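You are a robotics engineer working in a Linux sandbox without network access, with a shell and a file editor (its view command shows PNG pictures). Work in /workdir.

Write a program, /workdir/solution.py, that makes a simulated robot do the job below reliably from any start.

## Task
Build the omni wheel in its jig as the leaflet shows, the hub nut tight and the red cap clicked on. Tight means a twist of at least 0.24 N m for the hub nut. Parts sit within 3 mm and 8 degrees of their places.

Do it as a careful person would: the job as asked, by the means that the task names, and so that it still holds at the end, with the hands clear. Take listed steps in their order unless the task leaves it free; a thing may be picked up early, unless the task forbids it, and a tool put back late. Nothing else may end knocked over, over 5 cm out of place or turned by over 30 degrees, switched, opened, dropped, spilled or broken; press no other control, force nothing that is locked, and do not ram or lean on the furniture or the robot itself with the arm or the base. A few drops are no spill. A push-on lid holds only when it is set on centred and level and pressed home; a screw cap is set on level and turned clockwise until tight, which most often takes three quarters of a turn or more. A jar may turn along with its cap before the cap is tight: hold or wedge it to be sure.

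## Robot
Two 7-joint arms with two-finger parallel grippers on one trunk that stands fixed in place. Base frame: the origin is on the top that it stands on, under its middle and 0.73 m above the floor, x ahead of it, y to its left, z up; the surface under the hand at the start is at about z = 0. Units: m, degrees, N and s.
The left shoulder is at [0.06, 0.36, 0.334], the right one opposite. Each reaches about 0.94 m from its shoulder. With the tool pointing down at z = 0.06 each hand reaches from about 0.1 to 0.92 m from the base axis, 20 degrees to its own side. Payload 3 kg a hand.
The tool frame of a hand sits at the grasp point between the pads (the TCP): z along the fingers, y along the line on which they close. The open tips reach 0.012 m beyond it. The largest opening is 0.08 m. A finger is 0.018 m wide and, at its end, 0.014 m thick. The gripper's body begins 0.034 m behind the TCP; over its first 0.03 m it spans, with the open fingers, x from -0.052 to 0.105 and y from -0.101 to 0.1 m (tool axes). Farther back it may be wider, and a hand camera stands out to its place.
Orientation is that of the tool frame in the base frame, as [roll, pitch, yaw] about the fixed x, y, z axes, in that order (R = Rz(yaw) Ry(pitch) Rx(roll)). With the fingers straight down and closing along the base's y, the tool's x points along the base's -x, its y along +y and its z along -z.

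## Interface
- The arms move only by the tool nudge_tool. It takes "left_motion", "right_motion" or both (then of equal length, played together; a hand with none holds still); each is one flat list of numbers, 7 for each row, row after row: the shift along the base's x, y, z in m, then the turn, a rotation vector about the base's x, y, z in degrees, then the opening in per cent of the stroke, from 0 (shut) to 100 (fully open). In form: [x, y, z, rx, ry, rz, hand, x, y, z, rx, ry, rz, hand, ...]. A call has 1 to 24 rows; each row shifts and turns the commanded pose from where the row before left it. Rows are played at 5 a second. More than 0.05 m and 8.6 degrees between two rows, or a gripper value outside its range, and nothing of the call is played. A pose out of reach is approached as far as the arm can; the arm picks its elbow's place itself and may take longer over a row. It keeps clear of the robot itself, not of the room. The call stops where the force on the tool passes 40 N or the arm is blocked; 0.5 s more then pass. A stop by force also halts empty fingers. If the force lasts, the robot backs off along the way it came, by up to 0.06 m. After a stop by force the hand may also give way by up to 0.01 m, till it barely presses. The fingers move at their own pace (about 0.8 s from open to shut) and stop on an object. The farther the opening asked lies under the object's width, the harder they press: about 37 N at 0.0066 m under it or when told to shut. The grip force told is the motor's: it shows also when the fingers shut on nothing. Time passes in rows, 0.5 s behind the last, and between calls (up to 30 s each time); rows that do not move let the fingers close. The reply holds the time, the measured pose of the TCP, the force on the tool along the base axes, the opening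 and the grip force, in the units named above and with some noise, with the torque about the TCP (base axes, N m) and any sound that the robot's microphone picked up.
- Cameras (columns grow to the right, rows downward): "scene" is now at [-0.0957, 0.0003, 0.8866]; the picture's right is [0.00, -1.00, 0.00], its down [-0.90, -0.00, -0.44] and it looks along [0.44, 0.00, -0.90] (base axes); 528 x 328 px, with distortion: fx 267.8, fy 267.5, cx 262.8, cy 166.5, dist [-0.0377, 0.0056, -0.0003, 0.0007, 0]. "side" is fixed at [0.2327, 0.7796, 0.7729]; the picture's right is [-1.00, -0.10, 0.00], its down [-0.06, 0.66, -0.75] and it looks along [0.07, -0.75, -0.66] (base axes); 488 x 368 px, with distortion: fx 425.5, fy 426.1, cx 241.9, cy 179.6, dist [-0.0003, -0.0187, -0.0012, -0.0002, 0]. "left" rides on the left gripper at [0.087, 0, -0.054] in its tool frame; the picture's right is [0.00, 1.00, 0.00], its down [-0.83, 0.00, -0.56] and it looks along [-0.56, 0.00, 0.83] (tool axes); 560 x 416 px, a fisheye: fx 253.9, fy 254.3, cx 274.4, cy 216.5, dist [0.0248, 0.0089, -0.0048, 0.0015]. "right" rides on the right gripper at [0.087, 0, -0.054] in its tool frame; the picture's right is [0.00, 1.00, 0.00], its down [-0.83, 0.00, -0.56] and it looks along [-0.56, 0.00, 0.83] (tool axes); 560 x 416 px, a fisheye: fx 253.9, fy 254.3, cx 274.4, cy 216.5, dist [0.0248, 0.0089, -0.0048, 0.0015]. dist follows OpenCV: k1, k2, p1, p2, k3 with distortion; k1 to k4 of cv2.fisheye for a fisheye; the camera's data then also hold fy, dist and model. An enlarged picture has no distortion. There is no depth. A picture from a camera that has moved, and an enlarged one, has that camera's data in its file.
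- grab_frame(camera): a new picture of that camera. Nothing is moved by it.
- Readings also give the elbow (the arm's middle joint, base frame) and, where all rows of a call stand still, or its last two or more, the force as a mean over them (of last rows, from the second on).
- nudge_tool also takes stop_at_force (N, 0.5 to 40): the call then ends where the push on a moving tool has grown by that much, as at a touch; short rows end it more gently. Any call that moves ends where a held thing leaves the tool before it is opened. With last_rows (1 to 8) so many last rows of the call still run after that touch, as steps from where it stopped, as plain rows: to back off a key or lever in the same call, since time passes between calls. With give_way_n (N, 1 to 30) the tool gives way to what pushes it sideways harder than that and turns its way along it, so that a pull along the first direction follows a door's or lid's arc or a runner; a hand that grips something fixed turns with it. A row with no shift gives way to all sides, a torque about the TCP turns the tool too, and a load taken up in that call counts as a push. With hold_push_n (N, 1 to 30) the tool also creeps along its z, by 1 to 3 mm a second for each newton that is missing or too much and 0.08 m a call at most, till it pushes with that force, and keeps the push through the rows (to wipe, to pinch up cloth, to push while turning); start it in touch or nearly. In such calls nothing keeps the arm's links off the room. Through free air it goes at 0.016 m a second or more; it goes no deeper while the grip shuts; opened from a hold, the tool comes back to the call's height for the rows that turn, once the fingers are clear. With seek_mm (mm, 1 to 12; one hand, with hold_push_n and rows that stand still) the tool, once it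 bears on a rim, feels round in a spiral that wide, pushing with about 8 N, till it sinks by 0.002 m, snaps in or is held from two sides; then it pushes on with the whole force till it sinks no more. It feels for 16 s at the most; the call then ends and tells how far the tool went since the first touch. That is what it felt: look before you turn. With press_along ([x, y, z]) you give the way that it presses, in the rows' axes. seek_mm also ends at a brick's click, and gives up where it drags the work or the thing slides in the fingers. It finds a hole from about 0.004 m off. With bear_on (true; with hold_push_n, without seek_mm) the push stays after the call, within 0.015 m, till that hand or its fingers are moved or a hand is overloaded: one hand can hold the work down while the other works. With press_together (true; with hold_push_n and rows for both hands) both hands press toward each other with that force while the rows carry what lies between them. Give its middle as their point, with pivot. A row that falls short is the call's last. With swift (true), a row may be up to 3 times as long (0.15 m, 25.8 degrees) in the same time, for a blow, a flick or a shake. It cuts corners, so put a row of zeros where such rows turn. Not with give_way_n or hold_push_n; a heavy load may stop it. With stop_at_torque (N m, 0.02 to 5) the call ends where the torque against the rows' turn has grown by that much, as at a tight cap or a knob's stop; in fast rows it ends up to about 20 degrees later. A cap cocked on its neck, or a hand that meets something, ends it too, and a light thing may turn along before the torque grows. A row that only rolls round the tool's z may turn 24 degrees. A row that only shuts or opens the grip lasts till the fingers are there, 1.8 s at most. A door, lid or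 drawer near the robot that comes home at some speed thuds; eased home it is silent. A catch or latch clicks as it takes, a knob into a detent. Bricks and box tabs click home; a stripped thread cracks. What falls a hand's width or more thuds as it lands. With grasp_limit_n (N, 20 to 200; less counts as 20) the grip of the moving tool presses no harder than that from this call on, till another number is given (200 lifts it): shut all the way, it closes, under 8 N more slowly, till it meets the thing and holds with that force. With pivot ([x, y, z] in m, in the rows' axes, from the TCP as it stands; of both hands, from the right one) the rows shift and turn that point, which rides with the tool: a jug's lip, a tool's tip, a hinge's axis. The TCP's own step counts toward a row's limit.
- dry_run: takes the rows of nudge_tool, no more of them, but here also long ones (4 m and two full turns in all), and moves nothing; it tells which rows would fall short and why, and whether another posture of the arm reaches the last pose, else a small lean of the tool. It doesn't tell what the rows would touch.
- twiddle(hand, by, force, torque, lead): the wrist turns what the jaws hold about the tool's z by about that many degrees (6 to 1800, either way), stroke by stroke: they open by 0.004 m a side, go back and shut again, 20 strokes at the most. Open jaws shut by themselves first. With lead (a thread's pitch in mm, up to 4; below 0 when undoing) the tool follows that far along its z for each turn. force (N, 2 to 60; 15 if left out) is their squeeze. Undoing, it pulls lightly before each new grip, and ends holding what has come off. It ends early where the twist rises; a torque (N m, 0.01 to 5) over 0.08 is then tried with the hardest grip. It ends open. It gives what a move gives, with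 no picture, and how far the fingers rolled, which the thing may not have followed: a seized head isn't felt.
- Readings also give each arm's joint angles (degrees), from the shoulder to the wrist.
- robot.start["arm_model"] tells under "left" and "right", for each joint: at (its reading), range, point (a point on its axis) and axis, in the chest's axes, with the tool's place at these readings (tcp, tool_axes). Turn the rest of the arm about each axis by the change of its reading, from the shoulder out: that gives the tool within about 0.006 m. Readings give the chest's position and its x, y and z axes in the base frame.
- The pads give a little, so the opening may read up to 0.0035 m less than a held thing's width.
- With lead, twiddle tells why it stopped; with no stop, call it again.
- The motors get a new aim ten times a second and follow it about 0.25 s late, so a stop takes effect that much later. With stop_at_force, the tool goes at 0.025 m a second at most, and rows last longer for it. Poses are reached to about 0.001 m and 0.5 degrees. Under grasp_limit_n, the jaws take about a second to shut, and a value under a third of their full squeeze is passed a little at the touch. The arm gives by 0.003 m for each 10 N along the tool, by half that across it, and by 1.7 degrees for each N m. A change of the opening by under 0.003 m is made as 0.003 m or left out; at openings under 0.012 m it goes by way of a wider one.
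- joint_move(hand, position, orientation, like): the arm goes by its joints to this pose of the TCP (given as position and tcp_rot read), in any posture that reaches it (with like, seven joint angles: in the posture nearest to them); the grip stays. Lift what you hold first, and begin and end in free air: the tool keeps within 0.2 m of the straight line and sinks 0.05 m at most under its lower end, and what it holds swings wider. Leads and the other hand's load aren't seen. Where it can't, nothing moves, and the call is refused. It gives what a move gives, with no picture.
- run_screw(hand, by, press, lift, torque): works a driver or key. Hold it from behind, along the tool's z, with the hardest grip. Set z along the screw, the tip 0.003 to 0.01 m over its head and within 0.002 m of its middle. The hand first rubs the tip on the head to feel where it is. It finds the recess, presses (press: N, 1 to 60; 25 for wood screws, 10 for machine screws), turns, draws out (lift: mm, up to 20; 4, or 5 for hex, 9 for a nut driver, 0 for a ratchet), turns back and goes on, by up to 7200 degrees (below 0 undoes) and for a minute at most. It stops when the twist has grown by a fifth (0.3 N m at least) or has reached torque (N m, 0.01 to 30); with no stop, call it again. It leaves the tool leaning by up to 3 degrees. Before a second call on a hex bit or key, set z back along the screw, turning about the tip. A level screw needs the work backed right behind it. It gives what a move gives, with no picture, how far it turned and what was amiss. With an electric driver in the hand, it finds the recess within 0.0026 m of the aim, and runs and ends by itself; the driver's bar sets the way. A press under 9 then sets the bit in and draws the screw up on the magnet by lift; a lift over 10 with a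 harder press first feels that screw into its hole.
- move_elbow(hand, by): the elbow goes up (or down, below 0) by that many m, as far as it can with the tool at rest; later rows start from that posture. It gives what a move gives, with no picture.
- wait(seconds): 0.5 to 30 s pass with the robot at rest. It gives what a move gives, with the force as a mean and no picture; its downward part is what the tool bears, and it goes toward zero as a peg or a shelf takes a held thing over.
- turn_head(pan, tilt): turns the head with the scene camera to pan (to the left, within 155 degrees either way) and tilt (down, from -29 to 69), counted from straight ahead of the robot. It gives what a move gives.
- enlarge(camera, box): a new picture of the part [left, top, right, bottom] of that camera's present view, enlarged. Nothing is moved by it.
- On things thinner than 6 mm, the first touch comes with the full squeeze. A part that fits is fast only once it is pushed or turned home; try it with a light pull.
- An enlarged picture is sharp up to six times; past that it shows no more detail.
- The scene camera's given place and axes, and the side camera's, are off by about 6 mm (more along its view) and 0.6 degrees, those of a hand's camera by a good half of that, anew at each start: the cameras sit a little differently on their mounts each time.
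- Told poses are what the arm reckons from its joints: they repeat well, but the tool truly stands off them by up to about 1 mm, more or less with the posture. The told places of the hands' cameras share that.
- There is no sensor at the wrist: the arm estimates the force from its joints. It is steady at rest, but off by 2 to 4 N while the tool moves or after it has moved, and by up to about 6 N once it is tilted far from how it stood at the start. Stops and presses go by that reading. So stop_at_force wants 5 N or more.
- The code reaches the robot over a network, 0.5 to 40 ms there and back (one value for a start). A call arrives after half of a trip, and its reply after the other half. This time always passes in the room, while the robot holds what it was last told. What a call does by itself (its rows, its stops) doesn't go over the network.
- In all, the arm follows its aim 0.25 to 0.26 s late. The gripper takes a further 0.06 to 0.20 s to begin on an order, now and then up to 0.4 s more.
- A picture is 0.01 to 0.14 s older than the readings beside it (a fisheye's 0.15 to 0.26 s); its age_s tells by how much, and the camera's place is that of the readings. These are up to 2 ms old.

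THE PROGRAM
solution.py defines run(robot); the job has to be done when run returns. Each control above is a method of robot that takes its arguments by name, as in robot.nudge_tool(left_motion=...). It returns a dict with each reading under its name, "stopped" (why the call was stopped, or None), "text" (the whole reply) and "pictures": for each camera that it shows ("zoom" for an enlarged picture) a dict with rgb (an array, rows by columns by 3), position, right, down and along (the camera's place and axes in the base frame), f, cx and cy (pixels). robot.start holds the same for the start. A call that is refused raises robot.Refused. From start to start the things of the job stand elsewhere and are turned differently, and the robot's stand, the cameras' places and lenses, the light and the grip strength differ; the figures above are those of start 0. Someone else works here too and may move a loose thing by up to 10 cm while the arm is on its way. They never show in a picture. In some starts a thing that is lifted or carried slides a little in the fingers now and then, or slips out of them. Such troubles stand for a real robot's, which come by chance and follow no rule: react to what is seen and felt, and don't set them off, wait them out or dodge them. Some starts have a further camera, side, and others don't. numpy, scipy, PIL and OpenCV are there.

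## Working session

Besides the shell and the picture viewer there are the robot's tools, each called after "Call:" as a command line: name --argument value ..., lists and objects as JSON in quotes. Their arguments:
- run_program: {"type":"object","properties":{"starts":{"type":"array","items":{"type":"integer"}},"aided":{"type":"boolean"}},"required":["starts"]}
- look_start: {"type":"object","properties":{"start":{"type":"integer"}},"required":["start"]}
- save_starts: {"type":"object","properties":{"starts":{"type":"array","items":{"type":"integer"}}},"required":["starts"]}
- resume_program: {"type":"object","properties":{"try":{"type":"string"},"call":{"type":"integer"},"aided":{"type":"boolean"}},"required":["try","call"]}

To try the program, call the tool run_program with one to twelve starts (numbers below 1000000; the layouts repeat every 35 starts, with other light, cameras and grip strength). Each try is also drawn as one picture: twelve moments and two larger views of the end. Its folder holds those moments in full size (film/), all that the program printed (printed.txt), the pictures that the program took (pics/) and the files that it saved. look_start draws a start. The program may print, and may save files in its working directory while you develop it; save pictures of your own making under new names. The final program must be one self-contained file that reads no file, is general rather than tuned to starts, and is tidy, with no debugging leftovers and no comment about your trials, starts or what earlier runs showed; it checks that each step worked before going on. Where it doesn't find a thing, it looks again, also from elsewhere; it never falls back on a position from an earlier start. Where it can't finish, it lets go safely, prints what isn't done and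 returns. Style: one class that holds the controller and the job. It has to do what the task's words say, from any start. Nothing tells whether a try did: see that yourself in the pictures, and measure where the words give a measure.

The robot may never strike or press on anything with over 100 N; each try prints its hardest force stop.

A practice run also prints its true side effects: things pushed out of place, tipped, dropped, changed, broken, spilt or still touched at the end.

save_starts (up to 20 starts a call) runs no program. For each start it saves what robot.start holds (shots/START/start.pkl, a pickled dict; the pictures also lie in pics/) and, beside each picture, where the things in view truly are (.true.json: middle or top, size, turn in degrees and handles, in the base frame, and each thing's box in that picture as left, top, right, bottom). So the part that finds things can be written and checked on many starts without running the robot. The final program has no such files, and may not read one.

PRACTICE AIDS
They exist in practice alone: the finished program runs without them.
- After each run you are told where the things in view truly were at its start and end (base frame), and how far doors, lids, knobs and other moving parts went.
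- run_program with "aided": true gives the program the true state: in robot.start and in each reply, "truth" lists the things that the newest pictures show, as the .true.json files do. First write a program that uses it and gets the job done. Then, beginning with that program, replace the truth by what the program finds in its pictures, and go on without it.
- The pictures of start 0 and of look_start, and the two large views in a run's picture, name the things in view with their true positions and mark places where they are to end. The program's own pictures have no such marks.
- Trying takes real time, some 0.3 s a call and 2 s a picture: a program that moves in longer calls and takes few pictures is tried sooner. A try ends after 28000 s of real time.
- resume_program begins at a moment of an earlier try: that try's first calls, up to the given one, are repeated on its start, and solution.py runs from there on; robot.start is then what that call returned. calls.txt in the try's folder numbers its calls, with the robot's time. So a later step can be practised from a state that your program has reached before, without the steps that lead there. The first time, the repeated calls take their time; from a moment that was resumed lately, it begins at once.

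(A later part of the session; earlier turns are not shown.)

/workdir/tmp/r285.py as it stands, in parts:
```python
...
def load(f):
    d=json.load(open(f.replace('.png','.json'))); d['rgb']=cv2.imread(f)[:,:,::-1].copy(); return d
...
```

View /workdir/tmp/v.jpg

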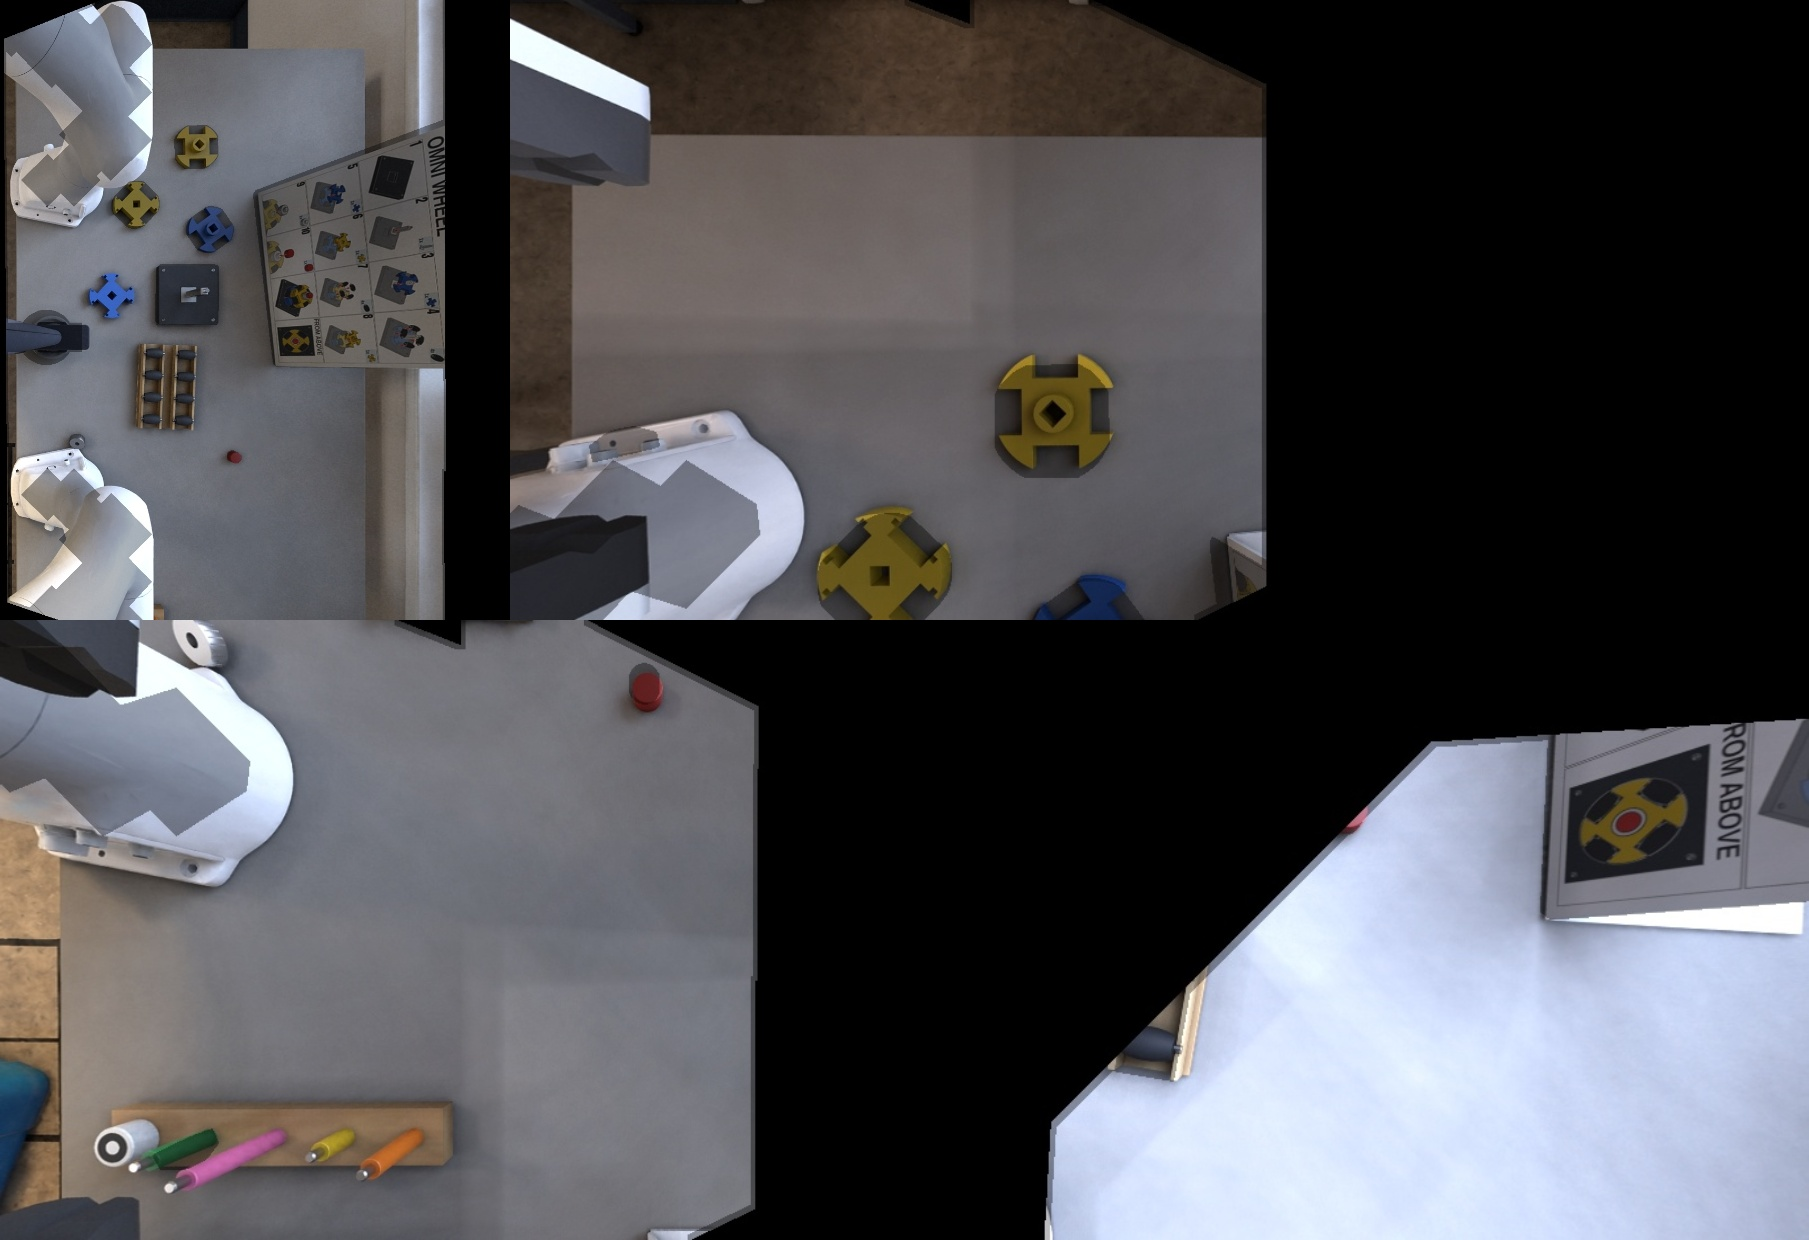

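```bash
cd /workdir && for s in 287 293; do echo "== $s"; grep -vE 'via|dump|hits (rack|blue|yellow)' runs/039_start$s/log.txt | cut -c1-170 | awk '/TEST|pick nut|pick cap/{f=1} f' | sed '/Traceback/,$d' | head -90; done
```

```text
== 287
 127.9 pick nut right (470.7 -61.5 14.0 | -180.0 -0.0 -45.0) [36 21 0 135.4 -0 23.7 -99] 0.64
 134.3    see nut (472.8 -62.2 0.6 | 0.0 0.0 0.0) off [2.1 -0.7 0.6 0 0 -0] score 0.74 cover 1.00
 139.0    see nut (472.8 -62.0 0.7 | -0.0 -0.0 135.0) off [0.2 -0.1 0 -0 -0 -0] score 0.70 cover 1.00
 140.7    gap 35.10 33.90
 150.3      SOUND heard: thud thud
 153.1 TEST DROP nut
 153.1 LOST nut (472.9 -62.3 129.3 | 180.0 -56.1 -45.0)
 153.1 pick nut right (472.8 -62.2 14.6 | 180.0 -0.0 -135.0) [35.8 21 0 135.1 0 23.9 -9.2] 0.79
 159.4    see nut (482.7 -53.5 -2.4 | 6.2 -1.6 134.9) off [-0.9 -13.2 -3 6.2 -1.6 0] score 0.14 cover 1.00
 159.4       rests -43/0.14/up1.0 -25/0.13/up-0.8 -31/0.13/up-0.0 -32/0.11/up-0.8 -33/0.12/up-0.8 -33/0.13/up-0.8
 164.3       hits nut 0.79(536 -110 57 up-0.8) 0.65(534 -113 -180 up-1.0) 0.54(536 -114 0 up1.0)
 170.2       hits nut 0.34(343 21 178 up0.0) 0.32(518 -140 2 up0.0) 0.30(347 61 -82 up-0.0)
 177.6       hits nut 0.55(65 -286 67 up0.0) 0.54(60 285 142 up-0.0) 0.51(78 -300 -108 up-0.0)
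 177.6       hits cap 0.74(440 -345 -0 up1.0)
 199.5       hits nut 0.64(37 429 -88 up-0.0) 0.61(9 424 -94 up-0.0) 0.58(58 432 97 up0.0)
 209.9       hits nut 0.43(345 21 123 up-0.0) 0.42(346 20 12 up-0.8) 0.34(366 -9 114 up-0.0)
 220.0       hits nut 0.54(378 9 -69 up-0.0) 0.54(60 285 102 up-0.0) 0.53(66 -284 11 up0.0)
 220.0       hits cap 0.74(440 -345 -0 up1.0)
 242.3       hits nut 0.61(10 424 -93 up-0.0) 0.56(58 432 101 up0.0) 0.56(-24 417 90 up0.0)
 253.1       hits nut 0.44(345 21 -136 up0.0) 0.36(327 -9 96 up-0.0) 0.35(389 -9 93 up-0.0)
 263.7       hits nut 0.57(67 -288 -177 up-0.0) 0.53(59 284 12 up0.0) 0.47(87 -307 68 up0.0)
 263.7       hits cap 0.74(440 -344 -0 up1.0)
 287.4       hits nut 0.59(59 432 104 up0.0) 0.49(-52 429 112 up-0.0) 0.47(-31 434 -85 up0.0)
 298.4       hits nut 0.41(342 23 -144 up0.0) 0.35(334 -9 71 up-0.0) 0.34(385 -9 99 up-0.0)
 309.4       hits nut 0.56(66 -287 162 up-0.0) 0.54(60 285 135 up-0.0) 0.54(379 10 43 up0.0)
 309.4       hits cap 0.74(440 -344 -0 up1.0)
 333.0       hits nut 0.56(-26 417 -8 up-0.0) 0.46(-56 427 64 up-0.0) 0.42(-45 414 -10 up-0.8)
 352.5       hits nut 0.60(-42 -409 53 up-0.0) 0.56(1 -443 -89 up-0.0) 0.54(37 -429 -168 up0.0)
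 371.7       hits nut 0.36(524 -144 -118 up-0.0) 0.32(501 -110 -132 up-0.0) 0.31(416 -181 -34 up-0.0)
 380.8       hits nut 0.57(378 10 92 up0.0) 0.53(60 285 127 up-0.0) 0.53(65 -284 10 up0.0)
 380.8       hits cap 0.74(440 -344 -0 up1.0)
 403.7       hits nut 0.61(-3 442 98 up-0.0) 0.54(-24 417 -66 up-0.0) 0.51(-48 430 126 up-0.0)
 415.2       hits nut 0.46(345 21 -164 up0.0) 0.36(329 -9 74 up-0.0) 0.34(379 -9 106 up-0.0)
 426.2       hits nut 0.56(67 -288 -169 up-0.0) 0.55(60 285 144 up-0.0) 0.53(379 10 -80 up-0.0)
 426.2       hits cap 0.75(440 -345 -0 up1.0)
 448.5       hits nut 0.51(-52 429 110 up-0.0) 0.42(-42 417 7 up-0.8) 0.42(-43 417 180 up-1.0)
 467.0       hits nut 0.53(-3 -442 -136 up-0.0) 0.52(50 -432 93 up-0.0) 0.51(15 -425 8 up-0.0)
 484.4       hits nut 0.37(519 -140 -86 up-0.0) 0.32(502 -118 81 up0.0) 0.30(415 -182 -28 up-0.0)
 490.1       hits nut 0.38(518 -140 -111 up-0.0) 0.32(501 -112 -30 up0.0) 0.30(416 -181 -39 up-0.0)
 498.7       hits nut 0.57(378 10 92 up0.0) 0.54(59 284 68 up-0.0) 0.46(108 338 -99 up0.0)
 498.7       hits cap 0.74(440 -345 0 up1.0)
 523.0       hits nut 0.49(-53 429 108 up-0.0) 0.46(-22 420 80 up0.0) 0.43(-45 413 -55 up-0.8)
 542.1       hits nut 0.52(52 -433 92 up-0.0) 0.52(23 -427 -135 up0.0) 0.51(-8 -420 -40 up0.0)
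 560.1       hits nut 0.38(515 -138 -48 up-0.0) 0.32(501 -111 -132 up-0.0) 0.29(389 -156 84 up-0.8)
 560.1 pick nut left (377.9 20.6 15.0 | 180.0 -0.0 90.5) [46.9 16.2 -0 143.7 0 20.1 -42.6] 9.78
 572.0    see nut (375.6 23.6 20.1 | -0.4 80.3 90.6) off [-2.4 2.3 13.5 -0.5 -9.7 -0] score 0.17 cover 0.88
 572.0       rests -33/0.17/up0.2 -14/0.26/up-0.0 -14/0.25/up0.0 -16/0.18/up-0.8 -17/0.27/up-0.0 -19/0.20/up-0.0
 577.2       hits nut 0.38(515 -138 -89 up-0.0) 0.34(541 -74 -135 up0.0) 0.31(501 -110 -129 up-0.0)
 585.7       hits nut 0.53(59 284 41 up0.0) 0.47(101 -317 49 up0.0) 0.46(83 -304 100 up0.0)
 585.7       hits cap 0.74(440 -345 -0 up1.0)
 608.5       hits nut 0.57(-42 410 -90 up-0.0) 0.49(-21 420 28 up0.0) 0.42(-29 680 -120 up0.0)
 627.4       hits nut 0.51(55 -454 112 up0.0) 0.50(-11 -419 -165 up0.0) 0.48(18 -425 5 up-0.0)
 645.6       hits nut 0.37(518 -140 -87 up-0.0) 0.32(501 -114 -164 up-0.0) 0.30(416 -182 -57 up-0.0)
 650.8       hits nut 0.37(517 -139 -122 up-0.0) 0.32(501 -111 -140 up-0.0) 0.32(417 -181 -48 up-0.0)
 660.7       hits nut 0.55(60 285 73 up-0.0) 0.48(59 278 85 up-0.8) 0.47(87 -307 62 up0.0)
 660.7       hits cap 0.74(440 -344 -0 up1.0)
 684.2       hits nut 0.49(-31 434 -77 up0.0) 0.42(-71 410 163 up-0.8) 0.41(-35 680 -119 up0.0)
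 702.2       hits nut 0.53(23 -427 -147 up0.0) 0.52(-7 -420 4 up-0.0) 0.50(56 -433 162 up-0.0)
 718.2       hits nut 0.35(517 -139 -57 up-0.0) 0.34(541 -74 -148 up0.0) 0.32(501 -110 -136 up-0.0)
 723.4       hits nut 0.36(518 -140 -109 up-0.0) 0.34(541 -74 -179 up0.0) 0.32(501 -111 -138 up-0.0)
 732.0       hits nut 0.53(378 10 90 up0.0) 0.47(100 -323 167 up-0.0) 0.44(108 329 163 up-0.0)
 732.0       hits cap 0.74(440 -345 -0 up1.0)
 754.6       hits nut 0.51(-53 429 112 up-0.0) 0.47(-22 420 109 up0.0) 0.39(17 461 130 up-0.0)
 773.8       hits nut 0.56(41 -451 -118 up-0.0) 0.55(23 -427 142 up-0.0) 0.49(-7 -420 -3 up0.0)
 791.8       hits nut 0.35(523 -143 -111 up-0.0) 0.31(501 -110 -136 up-0.0) 0.30(416 -182 -27 up-0.0)
 791.8 pick cap right (444.1 -347.1 22.3 | -180.0 -60.0 150.0) [-8 32.6 0 118.3 19 87.4 10.5] 4.31
 807.4    see cap (440.8 -348.3 0.1 | -0.0 0.0 0.0) off [1.1 -3.7 0.1 -0 0 -0] score 0.58 cover 1.00
 812.2    see cap (441.0 -348.2 0.5 | -0.0 0.0 -30.0) off [0.1 0.2 0.5 -0 0 -0] score 0.53 cover 1.00
 813.9    gap 24.40 34.10
== 293
  99.4 pick nut right (454.6 -138.7 14.0 | 180.0 0.0 165.5) [29.3 15.1 -0 146 0 18.9 43.8] 0.22
 103.7    see nut (454.8 -139.3 0.5 | 0.0 -0.0 0.5) off [0.2 -0.7 0.5 0 -0 -0] score 0.83 cover 1.00
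 108.4    see nut (454.9 -139.5 0.4 | 0.0 0.0 -14.5) off [0.1 -0.2 -0 0 0 0] score 0.76 cover 1.00
 110.3    gap 35.10 23.00
 117.9      SOUND heard: thud thud
 120.8 TEST DROP nut
 120.8 LOST nut (454.5 -139.6 129.4 | 179.9 -44.5 165.7)
 120.8 pick nut right (454.8 -139.3 14.5 | 180.0 0.0 -164.5) [29.2 15 0 146 -0 19 13.7] 0.71
 126.8    see nut (447.1 -149.4 0.7 | 0.2 0.1 -14.5) off [-4.9 -11.7 0.2 0.2 0.1 0] score 0.86 cover 1.00
 126.8       rests 75/0.86/up1.0 75/0.86/up1.0 -8/0.33/up-1.0 -10/0.31/up-0.8 -11/0.31/up-0.8 -13/0.29/up-0.8
 133.6    see nut (447.8 -149.2 0.7 | 0.1 0.1 15.5) off [0.7 0 0 0.1 0.1 0] score 0.80 cover 1.00
 135.0    gap 34.30 23.00
 138.4    see nut (447.3 -149.0 60.6 | 0.2 0.1 15.6) off [0.4 0 -0.5 0.1 0.2 0] score 0.73 cover 0.92
 138.4 set down nut (280.0 40.0 0.0 | 0.0 0.0 0.0) [61.2 15.5 -0 145.2 0 19.2 16.2] 0.21
 143.5    see nut (280.5 40.3 60.1 | -0.2 0.1 44.9) off [-0.1 -0 0.1 -0 -0.4 -0] score 0.85 cover 0.96
 148.9      stopped: stopped in row 13 (right hand): touch
 151.3 TEST final grip nut True
 151.3 pick cap right (528.5 -476.8 22.3 | 180.0 -60.0 165.5) [-14.1 48.7 -0 87.3 0.3 104 0.3] 4.39
 161.6    see cap (524.3 -480.1 0.1 | 0.0 -0.0 0.5) off [0.6 -4.6 0.1 0 -0 -0] score 0.64 cover 1.00
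 166.3    see cap (524.8 -479.9 0.4 | 0.0 -0.0 -14.5) off [0.4 0.3 0.2 0 0 -0] score 0.64 cover 1.00
 168.0    gap 24.80 23.50
 170.5 set down cap (403.4 -494.0 13.0 | 119.6 90.0 0.0) [-32 7.7 1 154.8 61.3 34.6 -148.1] 10.09
 180.0    see cap (403.0 -495.5 73.2 | 2.8 -88.2 57.6) off [-0.1 -0.2 1.1 -0 1.7 -0] score 0.83 cover 0.96
 185.2      stopped: stopped in row 12 (right hand): touch
 191.1 TEST tipped cap 1 (403.4 -494.0 13.0 | 90.0 -89.9 -29.6)
 191.1 pick cap right (404.9 -491.4 22.0 | -180.0 -60.0 -119.6) [0.2 21.5 -0.1 140.4 -53.2 70 -16.7] 9.87
 198.8    see cap (404.6 -491.9 13.1 | 147.5 -89.8 -86.8) off [0.1 0 -2.4 0.2 -0.2 -0] score 0.75 cover 1.00
 198.8       rests 51/0.75/up-0.0 50/0.74/up-0.0 34/0.75/up0.0 -7/0.30/up-0.0 -14/0.25/up0.0 -15/0.24/up0.0
 204.1      stopped: stopped in row 4 (right hand): touch
 205.2 TEST cannot tip
 205.2 pick cap right (395.3 -505.2 15.0 | 180.0 0.0 180.0) [-23.4 6 0 161.7 -0 12.3 -23.4] 1.03
 212.1    see cap (406.2 -497.3 -5.8 | -4.7 -8.5 0.3) off [10.8 7.9 -5.8 -4.7 -8.6 -0.1] score 0.19 cover 1.00
 212.1       rests -21/0.19/up1.0 28/0.69/up0.0 7/0.44/up-0.0 -18/0.22/up0.0 -18/0.21/up-0.0 -18/0.21/up-0.0
 212.1 pick cap right (401.0 -498.4 15.2 | -180.0 0.0 150.6) [-22.1 6.2 -0 161.3 0 12.5 7.3] 11.63
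 219.7    see cap (404.1 -491.8 13.4 | 90.1 0.0 -29.0) off [-0.6 0.2 -0.2 0.1 0.4 -0] score 0.87 cover 1.00
 219.7       rests 35/0.87/up-0.0 34/0.86/up-0.0 32/0.84/up0.0 -17/0.28/up-0.0 -18/0.21/up1.0 -20/0.20/up0.0
 225.2    see cap (404.5 -492.3 13.1 | -2.2 90.0 -121.4) off [0.3 0.6 0.2 0.1 -0.1 -0] score 0.86 cover 1.00
 226.6    gap 13.80 23.40
 230.0    see cap (404.9 -491.9 73.9 | -128.3 89.7 113.0) off [-0.8 1 -0.2 -0.3 -0.1 0] score 0.79 cover 0.77
 230.0 set down cap (433.8 -476.8 13.0 | 27.1 90.0 0.0) [-17.5 9.4 0 155.9 -0 14.8 -80.4] 8.92
 236.3    see cap (434.1 -476.4 73.3 | 9.2 89.6 -17.7) off [0.3 -0.3 0.3 -0.2 -0.2 -0] score 0.80 cover 0.81
 241.6      stopped: stopped in row 12 (right hand): touch
 248.1 pick cap right (453.7 -487.0 18.0 | -180.0 30.0 -27.1) [-19.3 20.3 0 131.8 4.6 57.8 -175.7] 12.73
 255.6    see cap (434.5 -475.8 13.5 | 178.2 88.8 151.8) off [-0.5 1.2 0.1 -0.7 1.2 0] score 0.82 cover 1.00
 255.6       rests 41/0.82/up-0.0 32/0.73/up0.0 31/0.72/up-0.0 12/0.48/up0.0 12/0.48/up0.0 -4/0.35/up0.0
 260.9    see cap (436.8 -476.9 14.9 | 179.2 -86.4 -26.8) off [1.4 -0.1 2.5 -1.3 -2.4 0] score 0.91 cover 1.00
 262.9    gap 24.40 22.60
 266.4    see cap (436.4 -476.5 73.7 | 179.0 -85.3 -26.6) off [-0.9 -0.2 -0.3 -0 -1.3 -0] score 0.86 cover 0.90
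 266.4 set down cap (433.4 -477.8 13.0 | 18.2 90.0 0.0) [-19.9 20.5 2.2 131.5 -0.6 58.1 -179] 8.36
 287.7    see cap (433.2 -477.6 71.9 | 172.0 -88.8 -10.5) off [-0.4 -0 0.5 -0 0.2 -0] score 0.92 cover 0.87
 293.0      stopped: stopped in row 13 (right hand): touch
 298.7 pick cap right (454.6 -484.8 18.0 | 180.0 30.0 -18.2) [-19.9 20.5 2.2 131.5 -0.6 58.1 -179] 14.33
 303.3    see cap (431.9 -477.0 13.4 | 165.6 -88.8 -4.1) off [0.4 -0.3 -1.7 -0.4 -1.2 0] score 0.81 cover 1.00
 303.3       rests 39/0.81/up-0.0 34/0.75/up-0.0 30/0.72/up0.0 13/0.49/up0.0 13/0.49/up0.0 -7/0.33/up1.0
 308.8    see cap (434.3 -476.9 13.6 | 177.3 -87.9 -19.3) off [0.2 -0.9 2.3 -3.4 -0.9 0] score 0.90 cover 1.00
 311.3    gap 24.40 23.20
 314.8    see cap (434.0 -477.0 74.7 | 177.7 -85.8 -19.7) off [1 0 -0.1 0 -2.2 0] score 0.92 cover 0.90
 314.8 set down cap (473.3 -478.0 13.0 | 16.4 90.0 0.0) [-18.1 25 2.1 123.5 -0.8 61.5 -179] 8.36
 339.3    see cap (473.1 -478.0 73.7 | 8.1 -89.0 155.4) off [-0.8 0.3 -0 -0 3.3 -0] score 0.94 cover 0.88
 344.5      stopped: stopped in row 12 (right hand): touch
 350.4 pick cap right (494.7 -484.3 18.0 | 180.0 30.0 -16.4) [-18.2 25 2.2 123.5 -0.8 61.5 -179] 16.33
 355.1    see cap (471.6 -477.2 13.1 | 16.9 -89.0 150.3) off [0.1 -0.3 -1.9 3.7 1 -0] score 0.86 cover 1.00
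 355.1       rests 44/0.86/up0.0 33/0.75/up-0.0 33/0.74/up0.0 16/0.51/up0.0 15/0.51/up0.0 -9/0.31/up-0.0
 360.7    see cap (473.4 -477.7 13.3 | -0.5 -89.3 167.5) off [0.2 0.1 1.8 -0.3 -0.2 0] score 0.92 cover 1.00
 362.7    gap 24.40 22.70
 366.2    see cap (472.6 -477.7 73.5 | 5.5 -88.2 161.6) off [-0.3 -0 -0.9 0 1 0] score 0.96 cover 0.85
 366.2 set down cap (493.3 -478.2 13.0 | 15.2 90.0 0.0) [-18 27.4 2.8 119.2 -1.5 63.4 -179] 8.36
 391.8    see cap (492.8 -477.5 73.1 | -2.6 -88.5 167.5) off [-0.3 -0 0.2 0 0.2 -0] score 0.95 cover 0.88
 397.1      stopped: stopped in row 13 (right hand): touch
 403.0 pick cap right (514.8 -484.0 18.0 | 180.0 30.0 -15.2) [-18 27.4 2.8 119.2 -1.5 63.4 -179] 18.34
 407.6    see cap (491.5 -477.7 13.3 | 3.1 -89.0 162.2) off [0.3 -0 -1.8 0.5 1 0] score 0.85 cover 1.00
 407.6       rests 43/0.85/up0.0 33/0.75/up-0.0 32/0.74/up-0.0 14/0.50/up0.0 14/0.49/up0.0 -6/0.34/up1.0
 413.1    see cap (493.0 -478.3 13.4 | 0.0 -89.4 165.3) off [0.1 0.2 1.6 0 -0.4 -0] score 0.93 cover 1.00
 415.1    gap 24.40 22.80
 418.6    see cap (492.6 -478.0 73.3 | -6.0 -88.3 171.3) off [-0.1 0.2 -0.3 -0 1 0] score 0.96 cover 0.88
 418.6 set down cap (453.2 -458.6 13.0 | 11.5 90.0 0.0) [-13.6 22.1 -0 128.7 -1.2 59.3 -181.2] 8.39
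 443.2    see cap (452.8 -458.6 73.1 | -2.9 -88.2 171.3) off [-0.7 -0.2 0.1 0 0.7 0] score 0.97 cover 0.85
 448.5      stopped: stopped in row 13 (right hand): touch
 454.6 pick cap right (475.0 -463.1 18.0 | 180.0 30.0 -11.5) [-13.6 22.1 -0 128.7 -1.2 59.3 -181.2] 20.33
 459.0    see cap (451.4 -457.8 13.2 | -0.7 -87.4 167.4) off [0.2 -0.4 -1.9 -1.9 2.6 0] score 0.79 cover 1.00
 459.0       rests 37/0.79/up0.0 28/0.69/up0.0 27/0.68/up0.0 10/0.47/up0.0 10/0.46/up0.0 -10/0.30/up1.0
 464.5    see cap (452.6 -458.2 13.5 | 3.4 -89.7 163.4) off [0.3 0.1 1.2 0.2 -2.3 -0] score 0.88 cover 1.00
 466.5    gap 24.40 23.30
 469.9    see cap (452.5 -458.3 73.9 | 5.1 -89.0 161.6) off [0.3 -0.1 0.4 0 0.6 -0] score 0.94 cover 0.88
 469.9 set down cap (353.1 -460.5 13.0 | -4.2 90.0 0.0) [-15.4 10.4 1.5 148.6 -12 50.4 -188] 8.76
 495.6    see cap (353.0 -460.3 73.9 | 60.2 -89.7 123.7) off [-0.3 -0.4 0.1 0 -0.4 -0] score 0.93 cover 0.88
 501.0      stopped: stopped in row 13 (right hand): touch
 506.9 pick cap right (375.3 -458.9 18.0 | 180.0 30.0 4.2) [-15.4 10.4 1.5 148.6 -12 50.4 -188] 22.64
 512.0    see cap (351.2 -460.6 12.9 | 24.1 -89.0 161.0) off [-0.1 -0.1 -1.8 0.8 0.9 -0] score 0.83 cover 1.00
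 512.0       rests 41/0.83/up0.0 31/0.72/up0.0 30/0.71/up0.0 14/0.50/up0.0 13/0.49/up0.0 -6/0.34/up1.0
```

```bash
cd /workdir && python3 - <<'E'
import json,glob,numpy as np
f=sorted(glob.glob('shots/*/pics/*scene*.true.json'))
print(len(f)); 
d=json.load(open(f[0])); print(type(d), str(d)[:400])
E
```

```text
35
<class 'dict'> {'time_s': 0.0, 'things': [{'name': 'wheel hub', 'centre': [0.284, -0.353, 0.046], 'size': [0.036, 0.036, 0.092], 'yaw': -147.0, 'tilt': 0, 'foot_top_z': [0.0, 0.092], 'box': [357, 169, 376, 188]}, {'name': 'roller carrier', 'centre': [0.174, 0.083, 0.008], 'size': [0.098, 0.098, 0.016], 'yaw': -142.0, 'tilt': 0, 'foot_top_z': [0.0, 0.016], 'box': [225, 196, 257, 228]}, {'name': 'wheel roller', 'c
```

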